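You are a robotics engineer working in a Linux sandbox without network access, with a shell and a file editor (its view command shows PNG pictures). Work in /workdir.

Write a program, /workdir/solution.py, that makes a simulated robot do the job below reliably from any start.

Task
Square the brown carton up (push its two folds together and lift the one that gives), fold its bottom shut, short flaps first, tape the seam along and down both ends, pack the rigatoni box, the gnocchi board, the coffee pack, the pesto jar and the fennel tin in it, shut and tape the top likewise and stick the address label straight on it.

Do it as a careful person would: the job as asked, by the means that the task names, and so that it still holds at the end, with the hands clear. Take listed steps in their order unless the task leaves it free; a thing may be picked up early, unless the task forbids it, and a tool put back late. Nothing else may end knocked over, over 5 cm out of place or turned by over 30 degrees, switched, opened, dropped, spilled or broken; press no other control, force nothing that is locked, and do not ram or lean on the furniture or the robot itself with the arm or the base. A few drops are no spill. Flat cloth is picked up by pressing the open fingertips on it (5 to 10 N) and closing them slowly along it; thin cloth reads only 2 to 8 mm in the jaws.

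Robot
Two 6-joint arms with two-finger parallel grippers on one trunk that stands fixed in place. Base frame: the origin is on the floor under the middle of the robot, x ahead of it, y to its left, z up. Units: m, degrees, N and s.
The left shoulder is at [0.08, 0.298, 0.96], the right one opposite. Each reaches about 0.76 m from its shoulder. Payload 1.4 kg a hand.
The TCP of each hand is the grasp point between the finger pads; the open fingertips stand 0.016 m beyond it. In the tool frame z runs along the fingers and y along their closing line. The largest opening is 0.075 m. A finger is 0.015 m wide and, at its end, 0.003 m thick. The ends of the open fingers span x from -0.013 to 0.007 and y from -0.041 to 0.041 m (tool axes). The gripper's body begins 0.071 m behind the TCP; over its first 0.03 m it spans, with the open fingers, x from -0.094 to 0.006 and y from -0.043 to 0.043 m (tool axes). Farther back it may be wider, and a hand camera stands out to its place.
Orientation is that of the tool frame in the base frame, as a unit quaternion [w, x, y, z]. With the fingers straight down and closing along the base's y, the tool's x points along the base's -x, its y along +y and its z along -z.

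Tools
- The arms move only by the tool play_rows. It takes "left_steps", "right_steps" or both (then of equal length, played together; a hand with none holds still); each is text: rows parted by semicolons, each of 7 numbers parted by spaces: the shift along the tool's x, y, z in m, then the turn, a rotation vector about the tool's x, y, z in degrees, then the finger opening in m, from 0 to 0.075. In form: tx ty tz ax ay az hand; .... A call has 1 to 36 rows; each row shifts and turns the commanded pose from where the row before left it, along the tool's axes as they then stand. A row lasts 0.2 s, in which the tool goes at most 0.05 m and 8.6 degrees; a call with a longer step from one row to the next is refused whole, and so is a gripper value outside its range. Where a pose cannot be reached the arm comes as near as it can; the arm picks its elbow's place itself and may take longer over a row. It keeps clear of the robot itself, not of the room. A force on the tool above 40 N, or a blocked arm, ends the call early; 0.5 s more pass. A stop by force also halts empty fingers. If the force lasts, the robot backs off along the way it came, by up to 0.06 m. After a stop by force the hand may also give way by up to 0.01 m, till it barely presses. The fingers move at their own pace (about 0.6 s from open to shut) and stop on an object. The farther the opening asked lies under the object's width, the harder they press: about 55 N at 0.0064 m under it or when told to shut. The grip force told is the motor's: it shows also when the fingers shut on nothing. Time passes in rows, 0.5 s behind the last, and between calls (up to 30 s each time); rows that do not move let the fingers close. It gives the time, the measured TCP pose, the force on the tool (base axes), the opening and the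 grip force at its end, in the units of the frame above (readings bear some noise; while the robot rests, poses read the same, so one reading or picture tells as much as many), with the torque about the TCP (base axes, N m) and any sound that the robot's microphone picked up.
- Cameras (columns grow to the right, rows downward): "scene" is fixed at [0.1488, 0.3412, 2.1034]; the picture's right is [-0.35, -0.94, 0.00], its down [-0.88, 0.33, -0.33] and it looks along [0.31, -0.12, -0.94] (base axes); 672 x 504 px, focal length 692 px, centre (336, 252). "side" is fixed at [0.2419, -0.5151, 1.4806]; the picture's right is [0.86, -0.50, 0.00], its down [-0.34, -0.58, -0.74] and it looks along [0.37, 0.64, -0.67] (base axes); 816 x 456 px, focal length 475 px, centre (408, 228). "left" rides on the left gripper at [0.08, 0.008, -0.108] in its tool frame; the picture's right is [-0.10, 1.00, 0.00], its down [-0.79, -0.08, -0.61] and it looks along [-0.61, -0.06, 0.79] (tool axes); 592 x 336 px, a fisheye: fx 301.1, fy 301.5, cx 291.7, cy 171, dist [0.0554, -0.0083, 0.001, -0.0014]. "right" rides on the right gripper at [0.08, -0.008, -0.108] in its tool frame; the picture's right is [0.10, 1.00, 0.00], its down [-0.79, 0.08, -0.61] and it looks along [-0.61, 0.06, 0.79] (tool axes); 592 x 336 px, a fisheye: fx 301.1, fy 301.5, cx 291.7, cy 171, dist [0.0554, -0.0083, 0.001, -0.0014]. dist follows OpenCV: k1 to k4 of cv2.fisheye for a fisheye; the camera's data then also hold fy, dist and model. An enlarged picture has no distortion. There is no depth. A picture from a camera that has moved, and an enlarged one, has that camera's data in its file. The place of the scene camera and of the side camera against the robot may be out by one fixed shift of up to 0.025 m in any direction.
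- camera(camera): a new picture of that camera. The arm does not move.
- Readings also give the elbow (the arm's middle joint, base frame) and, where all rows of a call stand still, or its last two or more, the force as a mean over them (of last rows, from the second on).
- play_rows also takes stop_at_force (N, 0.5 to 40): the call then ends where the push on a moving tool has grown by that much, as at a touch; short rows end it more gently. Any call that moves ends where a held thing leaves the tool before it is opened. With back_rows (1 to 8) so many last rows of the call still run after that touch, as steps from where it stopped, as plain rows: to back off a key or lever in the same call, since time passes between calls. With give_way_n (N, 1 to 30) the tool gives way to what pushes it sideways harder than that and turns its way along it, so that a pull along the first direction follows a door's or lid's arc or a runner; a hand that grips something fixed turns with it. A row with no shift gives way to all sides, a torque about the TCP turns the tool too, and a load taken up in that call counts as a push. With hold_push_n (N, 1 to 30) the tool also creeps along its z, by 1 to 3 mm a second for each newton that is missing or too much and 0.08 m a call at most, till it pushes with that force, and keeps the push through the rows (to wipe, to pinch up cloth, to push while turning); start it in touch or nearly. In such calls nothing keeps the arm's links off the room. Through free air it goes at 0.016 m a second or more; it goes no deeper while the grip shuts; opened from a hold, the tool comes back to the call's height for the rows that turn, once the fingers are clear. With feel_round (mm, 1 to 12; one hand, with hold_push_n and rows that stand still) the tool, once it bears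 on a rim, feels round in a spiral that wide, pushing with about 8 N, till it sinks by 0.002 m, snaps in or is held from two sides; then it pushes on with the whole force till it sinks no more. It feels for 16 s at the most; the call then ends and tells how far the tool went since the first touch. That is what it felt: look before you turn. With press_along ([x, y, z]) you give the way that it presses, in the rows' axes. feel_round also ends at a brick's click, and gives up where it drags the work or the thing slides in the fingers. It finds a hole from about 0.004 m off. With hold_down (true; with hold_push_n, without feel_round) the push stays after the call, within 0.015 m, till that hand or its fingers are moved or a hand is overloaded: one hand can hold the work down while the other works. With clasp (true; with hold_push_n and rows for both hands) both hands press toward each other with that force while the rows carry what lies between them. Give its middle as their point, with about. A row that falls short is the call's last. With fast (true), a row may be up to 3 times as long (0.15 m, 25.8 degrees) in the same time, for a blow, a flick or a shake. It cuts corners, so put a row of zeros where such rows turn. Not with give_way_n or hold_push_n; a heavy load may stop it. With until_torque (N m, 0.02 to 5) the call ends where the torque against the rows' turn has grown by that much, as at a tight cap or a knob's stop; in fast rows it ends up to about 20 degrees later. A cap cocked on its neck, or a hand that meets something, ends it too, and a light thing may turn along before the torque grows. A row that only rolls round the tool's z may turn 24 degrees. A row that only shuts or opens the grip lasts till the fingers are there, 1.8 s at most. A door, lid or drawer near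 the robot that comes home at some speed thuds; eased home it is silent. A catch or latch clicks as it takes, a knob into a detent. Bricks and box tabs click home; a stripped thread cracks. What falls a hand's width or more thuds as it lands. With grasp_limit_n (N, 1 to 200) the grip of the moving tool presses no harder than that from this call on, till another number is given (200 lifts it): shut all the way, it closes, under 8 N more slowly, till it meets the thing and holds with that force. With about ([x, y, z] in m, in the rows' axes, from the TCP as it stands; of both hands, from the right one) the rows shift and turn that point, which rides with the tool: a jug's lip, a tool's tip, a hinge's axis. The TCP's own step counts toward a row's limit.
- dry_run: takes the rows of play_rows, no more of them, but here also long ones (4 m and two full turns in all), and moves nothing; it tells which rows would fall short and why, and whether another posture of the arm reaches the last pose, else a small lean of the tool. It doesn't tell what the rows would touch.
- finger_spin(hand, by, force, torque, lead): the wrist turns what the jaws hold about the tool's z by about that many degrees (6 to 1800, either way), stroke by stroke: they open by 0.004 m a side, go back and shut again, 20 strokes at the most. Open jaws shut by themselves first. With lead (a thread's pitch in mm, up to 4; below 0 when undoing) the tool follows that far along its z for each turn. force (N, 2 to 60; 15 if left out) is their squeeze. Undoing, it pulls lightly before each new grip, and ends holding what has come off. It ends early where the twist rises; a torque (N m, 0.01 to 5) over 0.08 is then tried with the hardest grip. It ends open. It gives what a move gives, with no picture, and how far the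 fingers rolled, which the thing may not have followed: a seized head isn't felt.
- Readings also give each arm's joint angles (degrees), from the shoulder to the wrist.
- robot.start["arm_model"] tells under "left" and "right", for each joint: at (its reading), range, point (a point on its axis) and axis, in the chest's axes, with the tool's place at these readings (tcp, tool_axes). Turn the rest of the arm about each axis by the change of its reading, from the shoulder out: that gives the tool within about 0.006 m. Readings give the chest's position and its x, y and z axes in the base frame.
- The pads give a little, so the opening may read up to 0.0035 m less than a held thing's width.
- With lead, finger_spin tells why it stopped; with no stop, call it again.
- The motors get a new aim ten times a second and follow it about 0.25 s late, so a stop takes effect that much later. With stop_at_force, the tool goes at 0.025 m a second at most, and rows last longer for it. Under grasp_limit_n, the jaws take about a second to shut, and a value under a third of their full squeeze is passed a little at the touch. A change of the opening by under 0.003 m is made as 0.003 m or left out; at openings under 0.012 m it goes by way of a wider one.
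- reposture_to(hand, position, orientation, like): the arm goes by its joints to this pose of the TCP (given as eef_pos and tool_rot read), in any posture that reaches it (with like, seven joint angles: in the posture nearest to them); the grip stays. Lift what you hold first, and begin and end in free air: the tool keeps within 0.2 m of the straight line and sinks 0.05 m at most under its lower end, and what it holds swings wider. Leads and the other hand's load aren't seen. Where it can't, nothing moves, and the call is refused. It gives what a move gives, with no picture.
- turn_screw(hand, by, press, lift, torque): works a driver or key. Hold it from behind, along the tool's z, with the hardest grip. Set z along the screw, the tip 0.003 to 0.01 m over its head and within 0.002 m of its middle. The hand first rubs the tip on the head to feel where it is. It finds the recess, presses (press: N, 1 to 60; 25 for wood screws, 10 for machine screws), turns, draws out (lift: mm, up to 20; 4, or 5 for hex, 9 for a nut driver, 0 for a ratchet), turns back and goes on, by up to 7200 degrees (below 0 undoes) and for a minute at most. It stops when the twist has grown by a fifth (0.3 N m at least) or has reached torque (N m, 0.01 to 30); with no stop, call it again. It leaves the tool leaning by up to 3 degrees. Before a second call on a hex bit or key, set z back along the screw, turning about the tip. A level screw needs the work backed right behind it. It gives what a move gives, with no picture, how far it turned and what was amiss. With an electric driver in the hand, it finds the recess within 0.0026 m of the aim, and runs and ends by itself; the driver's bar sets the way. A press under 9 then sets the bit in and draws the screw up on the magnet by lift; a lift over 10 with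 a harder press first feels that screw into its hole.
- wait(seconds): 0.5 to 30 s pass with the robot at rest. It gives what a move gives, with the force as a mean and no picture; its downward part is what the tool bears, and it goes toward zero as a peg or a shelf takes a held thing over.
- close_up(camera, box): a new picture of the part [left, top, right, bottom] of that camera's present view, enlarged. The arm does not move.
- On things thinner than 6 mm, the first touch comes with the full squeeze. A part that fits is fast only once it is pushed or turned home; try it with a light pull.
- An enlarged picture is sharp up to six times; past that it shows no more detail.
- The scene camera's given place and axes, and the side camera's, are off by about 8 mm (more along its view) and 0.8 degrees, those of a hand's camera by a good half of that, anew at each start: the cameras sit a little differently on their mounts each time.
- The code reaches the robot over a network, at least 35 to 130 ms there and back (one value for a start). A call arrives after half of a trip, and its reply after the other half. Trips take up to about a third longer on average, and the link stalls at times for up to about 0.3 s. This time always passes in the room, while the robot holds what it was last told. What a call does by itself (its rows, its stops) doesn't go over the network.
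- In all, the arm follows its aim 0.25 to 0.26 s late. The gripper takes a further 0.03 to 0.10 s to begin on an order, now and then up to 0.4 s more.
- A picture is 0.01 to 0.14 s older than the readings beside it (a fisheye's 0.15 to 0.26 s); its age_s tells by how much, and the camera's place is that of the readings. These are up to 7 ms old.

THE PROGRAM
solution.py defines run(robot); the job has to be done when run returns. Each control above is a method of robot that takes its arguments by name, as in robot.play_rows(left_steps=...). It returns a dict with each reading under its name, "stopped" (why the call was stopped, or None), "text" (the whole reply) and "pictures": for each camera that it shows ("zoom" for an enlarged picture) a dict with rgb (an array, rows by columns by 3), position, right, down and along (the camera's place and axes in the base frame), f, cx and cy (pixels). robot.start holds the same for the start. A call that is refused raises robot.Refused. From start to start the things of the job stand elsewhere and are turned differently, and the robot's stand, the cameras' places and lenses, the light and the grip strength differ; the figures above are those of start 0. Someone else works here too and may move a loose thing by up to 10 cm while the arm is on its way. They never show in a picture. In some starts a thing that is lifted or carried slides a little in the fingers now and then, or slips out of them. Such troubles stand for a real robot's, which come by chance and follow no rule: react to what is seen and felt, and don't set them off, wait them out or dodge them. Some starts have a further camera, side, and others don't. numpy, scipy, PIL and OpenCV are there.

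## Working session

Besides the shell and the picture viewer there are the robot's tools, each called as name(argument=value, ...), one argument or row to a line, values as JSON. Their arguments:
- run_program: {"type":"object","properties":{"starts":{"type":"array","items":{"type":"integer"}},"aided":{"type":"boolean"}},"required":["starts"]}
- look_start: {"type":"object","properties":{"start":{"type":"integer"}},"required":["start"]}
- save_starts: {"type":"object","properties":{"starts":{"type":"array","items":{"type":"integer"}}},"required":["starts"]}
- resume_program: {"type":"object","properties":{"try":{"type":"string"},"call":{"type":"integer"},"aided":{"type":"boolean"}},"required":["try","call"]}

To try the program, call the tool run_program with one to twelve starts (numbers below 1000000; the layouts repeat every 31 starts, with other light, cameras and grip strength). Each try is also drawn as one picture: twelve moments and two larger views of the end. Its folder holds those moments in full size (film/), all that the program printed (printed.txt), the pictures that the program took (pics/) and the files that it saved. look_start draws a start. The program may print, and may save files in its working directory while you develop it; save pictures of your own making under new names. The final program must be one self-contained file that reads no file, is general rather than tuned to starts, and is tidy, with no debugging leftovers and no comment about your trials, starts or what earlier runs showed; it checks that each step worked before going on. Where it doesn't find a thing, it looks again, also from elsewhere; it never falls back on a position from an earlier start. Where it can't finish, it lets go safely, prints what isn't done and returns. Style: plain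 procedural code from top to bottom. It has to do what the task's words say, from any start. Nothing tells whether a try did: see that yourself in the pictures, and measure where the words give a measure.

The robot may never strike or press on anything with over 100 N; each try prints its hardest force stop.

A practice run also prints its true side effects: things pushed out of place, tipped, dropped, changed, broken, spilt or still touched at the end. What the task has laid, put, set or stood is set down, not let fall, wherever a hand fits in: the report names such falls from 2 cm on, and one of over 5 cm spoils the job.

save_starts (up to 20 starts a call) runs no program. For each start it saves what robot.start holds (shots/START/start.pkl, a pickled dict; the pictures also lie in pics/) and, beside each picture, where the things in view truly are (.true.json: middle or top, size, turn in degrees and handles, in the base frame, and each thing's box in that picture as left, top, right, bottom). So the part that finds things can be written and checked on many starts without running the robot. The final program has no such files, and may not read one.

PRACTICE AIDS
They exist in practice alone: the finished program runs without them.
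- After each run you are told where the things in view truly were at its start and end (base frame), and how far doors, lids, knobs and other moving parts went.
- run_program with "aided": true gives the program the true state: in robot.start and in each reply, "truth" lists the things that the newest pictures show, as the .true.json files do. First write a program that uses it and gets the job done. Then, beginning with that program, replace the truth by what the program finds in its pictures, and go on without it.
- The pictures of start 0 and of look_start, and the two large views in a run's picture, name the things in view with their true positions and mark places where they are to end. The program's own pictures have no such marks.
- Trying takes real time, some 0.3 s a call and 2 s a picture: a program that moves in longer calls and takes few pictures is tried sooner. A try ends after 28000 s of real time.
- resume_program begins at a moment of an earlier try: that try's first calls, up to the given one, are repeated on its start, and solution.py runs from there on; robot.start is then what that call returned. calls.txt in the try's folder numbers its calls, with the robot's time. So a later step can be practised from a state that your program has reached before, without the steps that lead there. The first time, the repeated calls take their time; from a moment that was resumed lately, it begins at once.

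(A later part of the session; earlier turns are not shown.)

```bash
cd /workdir && cat kin.py mot.py
```

```text
from collections import namedtuple
from contextlib import suppress

import cv2
import numpy as np
from scipy.spatial.transform import Rotation as Rot

TABLE = 0.74
SIDE = {"left": 1.0, "right": -1.0}
LIMITS = np.array([[-148, 173], [-88, 118], [2, 175], [-88, 88], [2, 178], [-118, 118]], float)
DOWN = np.diag([-1.0, 1.0, -1.0])
WRIST_TO_TCP = np.array([0.044, 0.0, 0.1664])
X, Y, Z = np.eye(3)


def vec(*a):
    return np.array(a, float)


def unit(v):
    v = np.asarray(v, float)
    return v / (np.linalg.norm(v) + 1e-12)


def rx(a):
    c, s = np.cos(np.radians(a)), np.sin(np.radians(a))
    return np.array([[1, 0, 0], [0, c, -s], [0, s, c]])


def ry(a):
    c, s = np.cos(np.radians(a)), np.sin(np.radians(a))
    return np.array([[c, 0, s], [0, 1, 0], [-s, 0, c]])


def rz(a):
    c, s = np.cos(np.radians(a)), np.sin(np.radians(a))
    return np.array([[c, -s, 0], [s, c, 0], [0, 0, 1]])


def turn(v):
    return Rot.from_rotvec(np.radians(v)).as_matrix()


def turn_of(R):
    return np.degrees(Rot.from_matrix(R).as_rotvec())


def wrap(a):
    return (a + 180.0) % 360.0 - 180.0


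def sin(a):
    return np.sin(np.radians(a))


def cos(a):
    return np.cos(np.radians(a))


def ramp(a, xs, ys):
    return float(np.interp(a, xs, ys))


def bearing(v):
    return np.degrees(np.arctan2(v[1], v[0]))


def arm_points(hand, q):
    """Shoulder, elbow, wrist pitch joint, wrist middle, TCP and tool axes for six joint angles."""
    s = SIDE[hand]
    A = rz(-s * q[0])
    shoulder = vec(0.06, 0.3 * s, 0.96) + A @ vec(0.02, 0, 0)
    elbow = shoulder + A @ ry(q[1]) @ vec(0, 0, 0.264)
    pitch = elbow + A @ ry(q[1] + q[2]) @ vec(-0.06, 0, 0.245)
    wrist = pitch + A @ ry(q[1] + q[2] + q[3]) @ vec(0, 0, 0.074)
    R = A @ ry(q[1] + q[2] + q[3] - 180) @ rx(s * (q[4] - 90)) @ DOWN @ rz(-s * q[5])
    return shoulder, elbow, pitch, wrist, wrist + R @ WRIST_TO_TCP, R


def solve_arm(hand, p, R):
    """Joint angles for a TCP pose and the smallest margin to a limit in degrees (below 0: out of reach)."""
    s = SIDE[hand]
    w = p - R @ WRIST_TO_TCP - vec(0.06, 0.3 * s, 0.96)
    az = np.degrees(np.arctan2(w[1], w[0]))
    M = rz(-az) @ R
    z = M[:, 2]
    yaw = np.degrees(np.arcsin(np.clip(z[1], -1, 1)))
    phi = wrap(np.degrees(np.arctan2(-z[0], -z[2])) + 45) - 45
    N = (ry(phi) @ rx(yaw) @ DOWN).T @ M
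    roll = np.degrees(np.arctan2(N[1, 0], N[0, 0]))
    r = np.hypot(w[0], w[1]) - 0.02 + 0.074 * np.sin(np.radians(phi))
    h = w[2] + 0.074 * np.cos(np.radians(phi))
    a, b, d = 0.264, 0.25224, np.hypot(r, h)
    c = (d * d - a * a - b * b) / (2 * a * b)
    bend = np.arccos(np.clip(c, -1, 1))
    q2 = np.degrees(np.arctan2(r, h) - np.arctan2(b * np.sin(bend), a + b * np.cos(bend)))
    q3 = np.degrees(bend) + 13.76
    q = vec(-s * az, q2, q3, phi + 180 - q2 - q3, 90 + s * yaw, -s * roll)
    margin = min((q - LIMITS[:, 0]).min(), (LIMITS[:, 1] - q).min(), (a + b - d) * 1000)
    return q, margin


STIFFNESS = vec(380, 430, 230, 23, 13, 11)
TIP = vec(-0.003, 0.0, 0.016)
ZERO = np.zeros(3)
Way = namedtuple("Way", "p R grip push", defaults=(None, ZERO))


class State:
    """What the program knows: the robot, its last reply and the commanded poses."""


class Stopped(Exception):
    """A move did not get through."""


class Unfinished(Exception):
    """A step of the job cannot be done."""


S = State()


def read_pose(hand):
    w = S.last[hand + "_tool_rot"]
    return vec(*S.last[hand + "_eef_pos"]), Rot.from_quat([w[1], w[2], w[3], w[0]]).as_matrix()


def offset_pose(hand, p, R, offsets):
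    """The pose that the tool has when the joints stand so many degrees further."""
    q = solve_arm(hand, p, R)[0]
    p0, R0 = arm_points(hand, q)[4:]
    p1, R1 = arm_points(hand, q + offsets)[4:]
    return p + p1 - p0, R1 @ R0.T @ R


def true_pose(hand, p, R, errors):
    """Where the tool is when it reads so. The errors begin with six of the joints and three of the arm's place."""
    p, R = offset_pose(hand, p, R, errors[:6])
    return p + errors[6:9], R


def pose(hand):
    return true_pose(hand, *read_pose(hand), S.errors[hand])


def width(hand):
    return S.last[hand + "_grip_width"]


def call(tool, **args):
    reply = getattr(S.robot, tool)(**args)
    if "left_eef_pos" in reply:
        S.last = reply
    S.snapped |= any("heard" in line and "snap" in line for line in reply["text"].splitlines())
    return reply


def begin(robot):
    S.robot, S.last = robot, robot.start
    S.errors = {"left": np.zeros(15), "right": np.zeros(15), "scene": np.zeros(6)}
    S.white, S.adrift, S.sources, S.snapped = {}, set(), {}, False
    S.load = {h: (0.0, ZERO) for h in SIDE}
    S.point, S.into = {h: TIP for h in SIDE}, ZERO
    S.first = {h: read_pose(h) for h in SIDE}
    S.sent = dict(S.first)
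    S.goods, S.packed, S.label, S.gun, S.around, S.doubted = {}, [], None, None, [], ZERO
    S.cmd = {h: Way(*pose(h), 0.075) for h in SIDE}


def tool(azimuth, tilt=0.0, roll=0.0):
    """Tool axes: fingers down, leant by tilt so that they point along the azimuth, rolled about themselves."""
    return rz(azimuth) @ ry(-tilt) @ DOWN @ rz(roll)


def tip(p, R, grip=None, push=ZERO):
    """The waypoint that puts the middle between the fingertips at p."""
    return Way(p - R @ TIP, R, grip, push)


def blend(a, b, t):
    return Way(a.p + t * (b.p - a.p), a.R @ turn(t * turn_of(a.R.T @ b.R)), b.grip, a.push + t * (b.push - a.push))


def eased(hand, p, R, spare=3.0):
    """The pose, turned about the working point or drawn in as little as keeps the joints off their ends."""
    point = p + R @ S.point[hand]
    for _ in range(40):
        q = solve_arm(hand, point - R @ S.point[hand], R)[0]
        allowed = np.clip(q, LIMITS[:, 0] + spare, LIMITS[:, 1] - spare)
        shoulder, _, pitch, _, _, R = arm_points(hand, allowed)
        if q[2] < 28:
            axis = np.cross(pitch - point, shoulder - point)
            if np.linalg.norm(axis) > 0.04:
                R = turn(unit(axis)) @ R
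            else:
                point = point + 0.002 * unit(shoulder - point)
        elif np.abs(q - allowed).max() < 1:
            break
    return point - R @ S.point[hand], R


def command(hand, way):
    """The pose to ask for, so that the soft joints come to rest at the waypoint under its push and the load."""
    bend = np.zeros(6)
    weight, centre = S.load[hand]
    if weight or way.push.any():
        q = solve_arm(hand, way.p, way.R)[0]
        near = [arm_points(hand, q + d)[4:] for d in np.vstack([np.zeros(6), 0.1 * np.eye(6)])]
        work = np.array([(p + R @ S.point[hand]) @ way.push + (p + R @ centre)[2] * weight for p, R in near])
        bend = np.degrees((work[1:] - work[0]) / np.radians(0.1) / STIFFNESS)
    errors = S.errors[hand]
    return eased(hand, *offset_pose(hand, way.p - errors[6:9], way.R, bend - errors[:6]))


def play(paths, step=0.03, swing=7.0, rest=0, **options):
    """Takes each hand through its list of waypoints; the lists run in step."""
    rows = {h: [] for h in paths}
    at = {h: S.cmd[h] for h in paths}
    sent = {h: S.sent[h] for h in paths}
    for k in range(max(len(w) for w in paths.values())):
        goal, n = {}, 1
        for h, ways in paths.items():
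            g = Way(*ways[min(k, len(ways) - 1)])
            goal[h] = g._replace(grip=at[h].grip) if g.grip is None else g
            (p0, R0), sent[h] = sent[h], command(h, g)
            n = max(n, np.linalg.norm(sent[h][0] - p0) / step, np.linalg.norm(turn_of(R0.T @ sent[h][1])) / swing)
        n = int(np.ceil(n - 1e-6))
        for h in paths:
            rows[h] += [blend(at[h], goal[h], (i + 1) / n) for i in range(n)]
        at = goal
    for h in rows:
        rows[h] += [rows[h][-1]] * rest
    for k in range(0, len(rows[h]), 36):
        for h in rows:
            text = []
            for way in rows[h][k:k + 36]:
                (p0, R0), (p1, R1) = S.sent[h], command(h, way)
                shift, spin = R0.T @ (p1 - p0), turn_of(R0.T @ R1)
                part = 1 / max(1.0, np.linalg.norm(shift) / 0.049, np.linalg.norm(spin) / 8.5)
                text.append("%.5f %.5f %.5f %.3f %.3f %.3f %.4f" % (*(part * shift), *(part * spin), way.grip))
                S.sent[h], S.cmd[h] = (p0 + R0 @ (part * shift), R0 @ turn(part * spin)), way
            options[h + "_steps"] = ";".join(text)
        reply = call("play_rows", **options)
        if reply["stopped"] or "out of reach" in reply["text"]:
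            for h in rows:
                S.sent[h], S.cmd[h] = read_pose(h), Way(*pose(h), S.cmd[h].grip)
            S.adrift |= set(rows)
            raise Stopped(reply["stopped"] or "out of reach")


def contact(hand, way=None):
    """Where the hand's working point is, or would be at a waypoint."""
    p, R = pose(hand) if way is None else way[:2]
    return p + R @ S.point[hand]


def effort(hand):
    """The force that the working point exerts, judged by how far it lags behind its waypoint."""
    way = S.cmd[hand]
    q = solve_arm(hand, way.p, way.R)[0]
    near = np.array([contact(hand, arm_points(hand, q + d)[4:]) for d in np.vstack([np.zeros(6), 0.1 * np.eye(6)])])
    lever = (near[1:] - near[0]) / np.radians(0.1)
    softness = lever.T @ (lever / STIFFNESS[:, None]) + 0.0006 * np.eye(3)
    return way.push + np.linalg.solve(softness, contact(hand, way) - contact(hand))


def guide(hand, ways, most=3.0, **options):
    """Like play for one hand, but makes up for what holds it back. Along its push the hand follows the surface."""
    for way in ways:
        into, drag = unit(way.push), effort(hand)
        for normal in (S.into, into):
            drag = drag - normal * (normal @ drag)
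        drag *= min(1.0, most / (np.linalg.norm(drag) + 1e-9))
        depth = np.clip(into @ (contact(hand) - contact(hand, way)), -0.012, 0.012) if S.into @ into > 0.9 else 0.0
        S.into = into
        play({hand: [way._replace(p=way.p + depth * into, push=way.push + drag)]}, **options)


def raised(way, by, grip=None):
    return Way(way.p + by * Z, way.R, grip)


def drawn_back(way, by):
    return Way(way.p - by * way.R @ Z, way.R, way.grip)


def joint_path(hand, *postures):
    """Waypoints along which the joints turn evenly from one posture to the next."""
    postures = [solve_arm(hand, *S.cmd[hand][:2])[0], *postures]
    return [Way(*arm_points(hand, a + t * (b - a))[4:], 0.075)
            for a, b in zip(postures, postures[1:]) for t in np.linspace(0.25, 1, 4)]


def swing_path(hand, goal, n=6):
    """Waypoints along which the joints turn evenly, while the hand's working point goes straight."""
    start = S.cmd[hand]
    q0, q1 = (solve_arm(hand, *eased(hand, *way[:2]))[0] for way in (start, goal))
    a, b = contact(hand, start), contact(hand, goal)
    turns = [arm_points(hand, q0 + (q1 - q0) * k / n)[5] for k in range(1, n)]
    return [Way(a + (b - a) * (k + 1) / n - R @ S.point[hand], R, goal.grip) for k, R in enumerate(turns)] + [goal]


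def travel(goals, rest=0):
    """Takes the hands through free air. One that was stopped on an earlier move is given its place afresh."""
    play({h: swing_path(h, way) for h, way in goals.items()}, step=0.035, rest=rest)
    for hand in S.adrift & set(goals):
        x, y, z, w = Rot.from_matrix(S.sent[hand][1]).as_quat().tolist()
        call("reposture_to", hand=hand, position=S.sent[hand][0].tolist(), orientation=[w, x, y, z])
        S.adrift.remove(hand)
```

```bash
cd /workdir && cat see.py
```

```text
HALF_LONG, HALF_WIDE, WALL, FLAP, CARD = 0.1215, 0.0865, 0.111, 0.086, 0.0032
OPEN, SPRUNG, SHUT = (0, 0, 0, 0), (52, 52, 88, 88), (90, 90, 90, 90)
Box = namedtuple("Box", "c F upper lower angle", defaults=(OPEN, OPEN, 90))
Find = namedtuple("Find", "p yaw score")
Fit = namedtuple("Fit", "support box shape")


def on(box, across, along, up):
    """A point by the carton's own axes, from the middle of its upper rim."""
    return box.c + box.F @ vec(across, along, up)


def heading(F):
    return bearing(F @ Y) - 90


def project(pic, P):
    c = (np.asarray(P, float) - pic["position"]) @ np.array([pic["right"], pic["down"], pic["along"]]).T
    if pic.get("model") == "fisheye":
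        r = np.hypot(c[..., 0], c[..., 1]) + 1e-9
        t = np.minimum(np.arctan2(r, c[..., 2]), 1.5)
        k = t * (1 + sum(d * t ** (2 * i + 2) for i, d in enumerate(pic["dist"]))) / r
    else:
        k = 1 / np.maximum(c[..., 2], 1e-6)
    return np.stack([pic["cx"] + pic["f"] * k * c[..., 0], pic["cy"] + pic.get("fy", pic["f"]) * k * c[..., 1]], -1)


def sample(image, uv):
    uv = np.clip(uv - 0.5, -9, 9999).astype(np.float32)
    return cv2.remap(image, uv[..., 0], uv[..., 1], cv2.INTER_LINEAR)


def shifted(pic, position, spin):
    return dict(pic, position=position, **{axis: spin @ pic[axis] for axis in ("right", "down", "along")})


def placed(pic, errors):
    """The picture with its camera where these errors put it. The last six are those of the camera's mount."""
    pic = pic.get("raw", pic)
    position, spin = pic["position"] + errors[-6:-3], turn(errors[-3:])
    if pic["name"] in SIDE:
        p0, R0 = pic["read"]
        p1, R1 = true_pose(pic["name"], p0, R0, errors)
        position, spin = p1 + R1 @ R0.T @ (pic["position"] - p0) + R1 @ errors[-6:-3], R1 @ spin @ R0.T
    return dict(shifted(pic, position, spin), raw=pic)


def developed(pic, camera):
    """Takes the colour cast out of a picture, blacks out the camera's own hand and places the camera."""
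    pic = dict(pic, name=camera, red=pic["rgb"][..., 0], read=read_pose(camera) if camera in SIDE else None)
    view, rgb = placed(pic, S.errors[camera]), pic["rgb"].astype(np.float32) + 1
    if camera in SIDE:
        p, R = pose(camera)
        half, hidden = width(camera) / 2, np.zeros(pic["rgb"].shape[:2], np.uint8)
        finger = [vec(0.008, half, 0.018), vec(0.008, half + 0.006, 0.018), vec(-0.014, half, 0.018),
                  vec(-0.003, half + 0.034, -0.062), vec(-0.08, half + 0.034, -0.062), vec(-0.08, half, -0.062),
                  vec(0.008, half, -0.062), vec(-0.014, half + 0.006, 0.018)]
        plate = [vec(x, y, z) for x in (-0.09, 0.008) for y in (-0.048, 0.048) for z in (-0.095, -0.06)]
        for part in (finger, finger * vec(1, -1, 1), plate):
            cv2.fillConvexPoly(hidden, cv2.convexHull(project(view, p + np.array(part) @ R.T).astype(np.int32)), 1)
        rgb[cv2.dilate(hidden, np.ones((15, 15), np.uint8)) > 0] = 0
    if camera not in S.white:
        table = np.stack(np.meshgrid(np.arange(0.33, 0.66, 0.01), np.arange(-0.5, 0.44, 0.01), [TABLE]), -1)[:, :, 0]
        colours = sample(rgb, project(view, table)).reshape(-1, 3)
        colours = colours[colours.min(1) > 1]
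        white = np.median(colours[colours[:, 2] >= np.percentile(colours[:, 2], 75)], 0)
        S.white[camera] = white / white[1]
    pic["rgb"] = view["rgb"] = rgb / S.white[camera].astype(np.float32)
    return view


def snap(camera, middle=None, radius=0.3):
    """A new picture; from the scene camera, an enlarged one of what lies within the radius of the middle."""
    if middle is None or camera in SIDE:
        return developed(call("camera", camera=camera)["pictures"][camera], camera)
    whole = S.overview
    size = vec(*whole["rgb"].shape[1::-1])
    half = np.minimum(size / 2, size / size[1] * radius * whole["f"] / np.linalg.norm(middle - whole["position"]))
    centre = np.clip(project(placed(whole, S.errors[camera]), middle), half, size - half)
    box = [int(v) for v in (*(centre - half), *(centre + half))]
    return developed(call("close_up", camera=camera, box=box)["pictures"]["zoom"], camera)


def adjust(misfit, x, spread, scale, rounds=3, prior=0.0):
    """Robust least squares for x, which is expected within the spread of the prior."""
    for _ in range(rounds):
        r = misfit(x)
        J = np.column_stack([(misfit(x + 0.001 * d) - r) / 0.001 for d in np.diag(spread)])
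        w = 1 / (scale ** 2 + r ** 2)
        x = x - spread * np.linalg.solve(J.T @ (w[:, None] * J) + np.eye(len(x)), J.T @ (w * r) + (x - prior) / spread)
    return x


def shape_of(box):
    """The angle between the walls, then how far the upper and the lower flaps are folded in: near, far, right, left."""
    return vec(box.angle, *box.upper, *box.lower)


def is_lying(box):
    return box.F[2, 0] > 0.5


def slabs(box, bent=0.0):
    """Walls and flaps as a corner and three edges each."""
    shape = shape_of(box) + bent
    across = 0.17 * vec(sin(shape[0]), -cos(shape[0]), 0)
    near = -across / 2 - 0.12 * Y
    parts = []
    for k, (start, run) in enumerate(((near + 0.24 * Y, -0.24 * Y), (near + across, 0.24 * Y),
                                      (near, across), (near + 0.24 * Y + across, -across))):
        along, low = unit(run), 0.004 * (k > 1)
        out = np.cross(along, Z)
        parts.append([start - 0.0025 * along - low * Z, run + 0.005 * along, (2 * low - WALL) * Z, CARD * out])
        for angle, hinge, up in ((shape[1 + k], -low * Z, Z), (shape[5 + k], (low - WALL) * Z, -Z)):
            face = sin(angle) * up + cos(angle) * out
            parts.append([start + hinge + 0.001 * along + CARD / 2 * (out - face), run - 0.002 * along,
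                          FLAP * (cos(angle) * up - sin(angle) * out), CARD * face])
    parts = np.array(parts) @ box.F.T
    parts[:, 0] += box.c
    if is_lying(box):
        parts[:, 0, 2] += TABLE + CARD + 0.085 * sin(shape[0]) - box.c[2]
    return parts


RIM = np.array([(1, *where, side) for t in np.linspace(0.08, 0.92, 8) for end in (0, 1) for side in (0, 1)
                for where in ((t, end), (end, t))])


def outline(pic, parts):
    """Points on the slabs' outline in a picture: their slab, their place on it and a step outward."""
    slab, spot = np.repeat(np.arange(len(parts)), len(RIM)), np.tile(RIM, (len(parts), 1))
    P = np.einsum("nk,nkj->nj", spot, parts[slab])
    edge = np.where(spot[:, 1:2] % 1 > 0, parts[slab, 1], parts[slab, 2])
    out = np.cross(edge, P - pic["position"])
    out *= np.sign((out * (P - parts[slab, 0] - parts[slab, 1:].sum(1) / 2)).sum(1, keepdims=True))
    out /= np.linalg.norm(out, axis=1, keepdims=True) + 1e-12
    inverse = np.linalg.inv(parts[:, 1:])
    eye = np.einsum("mj,mjk->mk", pic["position"] - parts[:, 0], inverse)
    free = np.ones(len(P), bool)
    for step in (0.0002, 0.008):
        ray = np.einsum("nj,mjk->nmk", P + step * out - pic["position"], inverse) + 1e-12
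        a, b = -eye / ray, (1 - eye) / ray
        free &= (np.minimum(a, b).max(2) > np.maximum(a, b).min(2)).all(1)
    uv = project(pic, P)
    along = project(pic, P + 0.01 * edge) - uv
    normal = along[:, ::-1] * vec(1, -1) / (np.linalg.norm(along, axis=1, keepdims=True) + 1e-12)
    normal *= np.sign((normal * (project(pic, P + 0.001 * out) - uv)).sum(1, keepdims=True))
    free &= sample(pic["rgb"], uv[None])[0].min(1) > 1
    return slab[free], spot[free], uv[free], normal[free]


def brownness(rgb):
    return (rgb[..., 0] - rgb[..., 2]) / (rgb.sum(-1) + 20)


def card_edges(pic, parts, reach):
    """Looks across the outline, so many pixels each way, for where brown card ends on a pale ground."""
    slab, spot, uv, normal = outline(pic, parts)
    if len(uv) == 0:
        return slab, spot, uv, normal, 0
    steps = np.arange(-reach - 4, reach + 4.01, 0.5)
    rgb = sample(pic["rgb"], uv[:, None] + steps[:, None] * normal[:, None])
    inner, outer = rgb[:, :-16], rgb[:, 16:]
    fits = (brownness(inner) > 0.11) & (brownness(outer) < 0.06) & (outer[..., 2] > 1.05 * inner[..., 2])
    tint = rgb[..., 0] - 1.6 * rgb[..., 2]
    fall = (tint[:, :-4] - tint[:, 4:])[:, 5:-5]
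    strength = fall[:, 1:-1] * fits
    rows, best = np.arange(len(uv)), (strength / (1 + (steps[8:-8] / reach) ** 2)).argmax(1)
    a, b, c = (fall[rows, best + k] for k in range(3))
    off = steps[8 + best] + 0.5 * np.clip(0.5 * (a - c) / np.minimum(a - 2 * b + c, -1e-6), -1, 1)
    good = strength[rows, best] > 12
    return slab[good], spot[good], (uv + off[:, None] * normal)[good], normal[good], len(uv)


def edge_misfit(pic, parts, edges):
    slab, spot, uv, normal, _ = edges
    return ((project(pic, np.einsum("nk,nkj->nj", spot, parts[slab])) - uv) * normal).sum(1)


def moved(box, by):
    """The carton shifted on the table and turned."""
    return box._replace(c=box.c + vec(by[0], by[1], 0), F=rz(by[2]) @ box.F)


FINGER_END = vec(0.0047, 0.0398, 0.0148)
ARM_SPREAD = np.r_[[2.0] * 6, [0.012] * 3, [0.005] * 3, [0.5] * 3]
SCENE_SPREAD = np.r_[[0.018] * 3, [0.8] * 3]


def finger_ends(pic, errors):
    """Where the picture should show the ends of the wide open fingers."""
    p, R = true_pose(pic["name"], *pic["read"], errors)
    return project(placed(pic, errors), p + FINGER_END * [[1, -1, 1], [1, 1, 1]] @ R.T)


def seen_finger_ends(pics):
    """The ends of the two dark shapes that stay in all pictures of one hand."""
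    still = np.percentile([pic["red"] for pic in pics], 70, axis=0).astype(np.float32)
    ends = []
    for u, v in finger_ends(pics[0], np.zeros(15)).astype(int):
        part = cv2.resize(still[v - 30:v + 40, u - 40:u + 40], None, fx=4, fy=4)
        dark = part < (np.percentile(part, 2) + np.median(part)) / 2
        _, pieces, stats, _ = cv2.connectedComponentsWithStats(dark.astype(np.uint8))
        rows, columns = np.nonzero(pieces == 1 + stats[1:, cv2.CC_STAT_AREA].argmax())
        end = rows < rows.min() + 8
        ends.append((u - 40 + (columns[end].mean() + 0.5) / 4, v - 30 + (rows[end].mean() + 0.5) / 4))
    return np.array(ends)


def calibrate(pics, box):
    """Finds the errors of both arms and of the cameras from pictures of the flat carton; gives the carton."""
    parts, edges = slabs(box), []
    for pic in pics:
        def loose(x):
            return shifted(pic, pic["position"] + x[:3], turn(x[3:]))
        x = np.zeros(6)
        for reach in (40, 30, 20, 10, 5, 3):
            found = card_edges(loose(x), parts, reach)
            x = adjust(lambda x: edge_misfit(loose(x), parts, found), x, np.r_[[0.015] * 3, [4.0] * 3], reach / 5)
        edges.append(found)

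    def unpacked(x):
        errors = {"left": x[:15], "right": x[15:30], "scene": x[30:36]}
        return errors, [placed(pic, errors[pic["name"]]) for pic in pics], slabs(moved(box, x[36:]))

    def misfit(x):
        errors, views, parts = unpacked(x)
        fingers = [np.tile((finger_ends(own[h][0], errors[h]) - ends[h]).ravel(), 40) for h in SIDE]
        return np.concatenate([edge_misfit(view, parts, found) for view, found in zip(views, edges)] + fingers)

    own = {h: [pic for pic in pics if pic["name"] == h] for h in SIDE}
    ends = {h: seen_finger_ends(own[h]) for h in SIDE}
    x, spread = np.zeros(39), np.r_[ARM_SPREAD / 4, ARM_SPREAD / 4, SCENE_SPREAD, 0.05, 0.05, 5.0]
    for scale in (20, 8, 3, 1.5):
        x = adjust(misfit, x, spread, scale, 2)
    for reach in (8, 4):
        _, views, parts = unpacked(x)
        edges = [card_edges(view, parts, reach) for view in views]
        x = adjust(misfit, x, spread, 1.0, 2)
    S.errors, views, parts = unpacked(x)
    support = {name: sum((np.abs(edge_misfit(view, parts, found)) < 1.5).sum() for view, found in zip(views, edges)
                         if view["name"] == name) / (1 + sum(found[4] for view, found in zip(views, edges) if view["name"] == name))
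               for name in S.errors}
    return moved(box, x[36:]), support


def top_view(pic, middle, half, pixel):
    """The picture as seen from above on the level of the middle; rows run along x, columns along y."""
    xs, ys = (np.arange(-h, h + pixel / 2, pixel) for h in np.broadcast_to(half, 2))
    P = middle + np.stack(np.meshgrid(xs, ys, [0.0], indexing="ij"), -1)[:, :, 0]
    blur = 0.4 * pixel * pic["f"] / np.linalg.norm(middle - pic["position"])
    rgb, uv = pic["rgb"], project(pic, P)
    seen = cv2.erode((sample(rgb, uv).min(2) > 0.5).astype(np.uint8), np.ones((7, 7), np.uint8)) > 0
    return sample(cv2.GaussianBlur(rgb, (0, 0), max(blur, 0.3)), uv), seen, P


def edge_field(image):
    """The edges' directions, as the two parts of their doubled angle, and their strength."""
    gx, gy = (cv2.Sobel(image, cv2.CV_32F, *axis, scale=0.125).reshape(*image.shape[:2], -1) for axis in ((1, 0), (0, 1)))
    return (gx * gx - gy * gy).mean(2), (2 * gx * gy).mean(2), (gx * gx + gy * gy).mean(2)


def footprint(size, yaw):
    """The corners of a rectangle with two sides, or points round a disc with a diameter alone."""
    if len(size) == 1:
        return np.array([rz(a) @ X * size[0] / 2 for a in range(0, 360, 15)])
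    return np.array([rz(yaw) @ vec(a * size[0], b * size[1], 0) / 2 for a, b in ((1, 1), (-1, 1), (-1, -1), (1, -1))])


def stencil(points, pixel):
    """The hull of the points, and the band round it."""
    n = int(np.abs(points[:, :2]).max() / pixel) + 7
    fine = np.zeros((8 * n + 4, 8 * n + 4), np.uint8)
    cv2.fillConvexPoly(fine, cv2.convexHull(np.round(points[:, 1::-1] / pixel * 4 + 4 * n + 1.5).astype(np.int32)), 255)
    inside = cv2.resize(fine, None, fx=0.25, fy=0.25, interpolation=cv2.INTER_AREA).astype(np.float32) / 255
    return inside, cv2.dilate(inside, cv2.getStructuringElement(cv2.MORPH_ELLIPSE, (9, 9))) - inside


def match(pic, middle, half, pixel, size, colour, yaws, depth=0.0, allowed=None):
    """The best place for a level top of some colour, with sides of that depth. The score is 2 at the most."""
    rgb, seen, P = top_view(pic, middle, np.add(half, np.linalg.norm(size) / 2 + depth + 4 * pixel), pixel)
    a, b, strength = edge_field(cv2.GaussianBlur(np.log(rgb + 15), (0, 0), 0.7))
    a, b = (part * seen / (strength + 0.015 ** 2) for part in (a, b))
    tinted = colour(rgb) * seen
    within = (np.abs(P - middle)[..., :2] <= np.add(half, 1e-6)).all(2) & (True if allowed is None else allowed(P))
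    eye, best = pic["position"] - middle, Find(middle, 0.0, -9.0)
    for yaw in yaws if len(size) > 1 else [0]:
        top = footprint(size, yaw)
        inside, band = stencil(np.vstack([top, top + (eye - top) * depth / (eye[2] + depth)]), pixel)
        ka, kb, weight = edge_field(inside)
        score = sum(cv2.filter2D(image.astype(np.float32), -1, kernel, borderType=cv2.BORDER_CONSTANT) for image, kernel in
                    ((a, ka / weight.sum()), (b, kb / weight.sum()), (tinted, inside / inside.sum() - 0.5 * band / band.sum())))
        score = np.where(within, score, -9)
        at = np.unravel_index(score.argmax(), score.shape)
        if score[at] > best.score:
            best = Find(P[at], float(yaw), float(score[at]))
    return best


def tinted(green, blue):
    """A test for colours whose green and blue, as parts of their red, lie in these ranges."""
    def test(rgb):
        parts = (rgb[..., 1:] + 3) / (rgb[..., :1] + 3)
        low, high = np.transpose([green, blue])
        return np.clip(np.minimum(parts - low, high - parts) / 0.04 + 0.5, 0, 1).prod(-1)
    return test


def pale(rgb):
    brightness = cv2.dilate(rgb.min(2), np.ones((3, 3), np.uint8))
    return np.clip(brightness / (np.percentile(brightness, 92) + 1) * 4 - 2.4, 0, 1) * tinted((0.92, 1.1), (0.92, 1.15))(rgb)


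BROWN, RED = tinted((0.68, 0.87), (0.3, 0.66)), tinted((0.1, 0.68), (0.1, 0.64))
LABEL, LABEL_LEVEL = (0.114, 0.076), TABLE + 0.075
Good = namedtuple("Good", "size height depth colour")
GOODS = {"rigatoni box": Good((0.125, 0.052), 0.042, 0.042, tinted((0.8, 0.98), (0.66, 0.89))),
         "gnocchi board": Good((0.12, 0.052), 0.016, 0.016, tinted((0.68, 0.83), (0.36, 0.64))),
         "coffee pack": Good((0.085, 0.05), 0.04, 0.04, RED),
         "pesto jar": Good((0.05,), 0.053, 0.0, tinted((0.82, 0.97), (0.3, 0.66))),
         "fennel tin": Good((0.054,), 0.04, 0.0, tinted((0.97, 1.12), (1.025, 1.25)))}


def find_good(pic, name, near, half, level=TABLE, allowed=None):
    """Looks for one of the goods as it lies on that level, first roughly and then closely."""
    size, height, depth, colour = GOODS[name]
    middle = vec(near[0], near[1], level + height)
    rough = match(pic, middle, half, 0.003, size, colour, range(0, 180, 9), depth, allowed)
    return match(pic, rough.p, 0.016, 0.0012, size, colour, rough.yaw + np.arange(-10, 11, 2), depth)


def lying(middle, yaw, angle=90, lower=OPEN):
    """The carton on its side with its upper end toward the robot, for some angle between its walls."""
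    F = rz(yaw) @ ry(-90)
    return Box(vec(middle[0], middle[1], TABLE + CARD + 0.085 * sin(angle)) + WALL / 2 * F @ Z, F, OPEN, lower, angle)


def standing(middle, yaw, upper=OPEN, lower=OPEN):
    return Box(vec(middle[0], middle[1], TABLE + WALL + (FLAP if lower == OPEN else CARD)), rz(yaw), upper, lower)


def middle_of(box):
    return on(box, 0, 0, -WALL / 2)


def find_flat_carton(pic):
    found = match(pic, vec(0.4, -0.1, TABLE + 0.007), (0.25, 0.3), 0.006, (0.28, 0.412), BROWN, range(-60, 61, 3))
    return lying(found.p, found.yaw, 2) if found.score > 1.1 else None


def fit_carton(pics, box):
    """Fits the carton to its outline in the pictures. Gives the share of the outline that agrees, the carton and its shape."""
    def misfit(x):
        parts = slabs(moved(box, x), x[3:])
        return np.concatenate([edge_misfit(pic, parts, found) / scale for pic, found, scale in zip(pics, edges, pixels)])

    pixels = [0.001 * pic["f"] / np.linalg.norm(middle_of(box) - pic["position"]) for pic in pics]
    loose = np.r_[8.0 * (box.lower != SHUT), [3.0 + 17 * (0 < a < 90) for a in box.upper], [2.0 * (box.lower == OPEN)] * 4]
    x, spread = np.zeros(12), np.r_[0.02, 0.02, 8.0, loose] / 5 + 1e-6
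    for millimetres in (45, 35, 25, 16, 10, 7, 5):
        edges = [card_edges(pic, slabs(moved(box, x), x[3:]), max(3.0, millimetres * scale)) for pic, scale in zip(pics, pixels)]
        x = adjust(misfit, x, spread, max(1.5, millimetres / 5), 2)
    return Fit((np.abs(misfit(x)) < 3).sum() / (1 + sum(found[4] for found in edges)), moved(box, x), shape_of(box) + x[3:])


def near_table_edge(pic):
    """How far ahead the pale table top begins."""
    rgb, seen, P = top_view(pic, vec(0.35, -0.05, TABLE), (0.3, 0.5), 0.005)
    plain = (tinted((0.92, 1.08), (0.88, 1.12))(rgb) > 0.5) & (rgb[..., 2] > 0.6 * np.percentile(rgb[seen][:, 2], 85))
    share = (plain & seen).sum(1) / (seen.sum(1) + 1)
    return P[np.cumsum(share - 0.2).argmin(), 0, 0]


def find_hub(pic, near, half):
    """The red disc in the middle of the tape gun's roll."""
    rough = match(pic, vec(near[0], near[1], TABLE + 0.052), half, 0.003, (0.074,), RED, None)
    return match(pic, rough.p, 0.006, 0.001, (0.074,), RED, None)


def find_handle(pic, hub):
    """The tape gun's red handle; its yaw points toward the roll."""
    rough = match(pic, hub, 0.15, 0.003, (0.132, 0.024), RED, range(0, 180, 6), 0.035,
                  lambda P: np.abs(np.linalg.norm(P - hub, axis=-1) - 0.13) < 0.015)
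    found = match(pic, rough.p, 0.012, 0.001, (0.132, 0.024), RED, rough.yaw + np.arange(-6, 7), 0.035)
    return found._replace(yaw=wrap(found.yaw + 180 * ((hub - found.p) @ rz(found.yaw) @ X < 0)))


def find_label(pic, near, half, level):
    """The white label; its yaw is that of its length, away from the right shoulder."""
    rough = match(pic, vec(near[0], near[1], level), half, 0.003, LABEL, pale, range(0, 180, 6))
    found = match(pic, rough.p, 0.008, 0.0008, LABEL, pale, rough.yaw + np.arange(-6, 7))
    outward = bearing(found.p - vec(0.06, -0.3, 0))
    return found._replace(yaw=outward + wrap(2 * (found.yaw - outward)) / 2)
```

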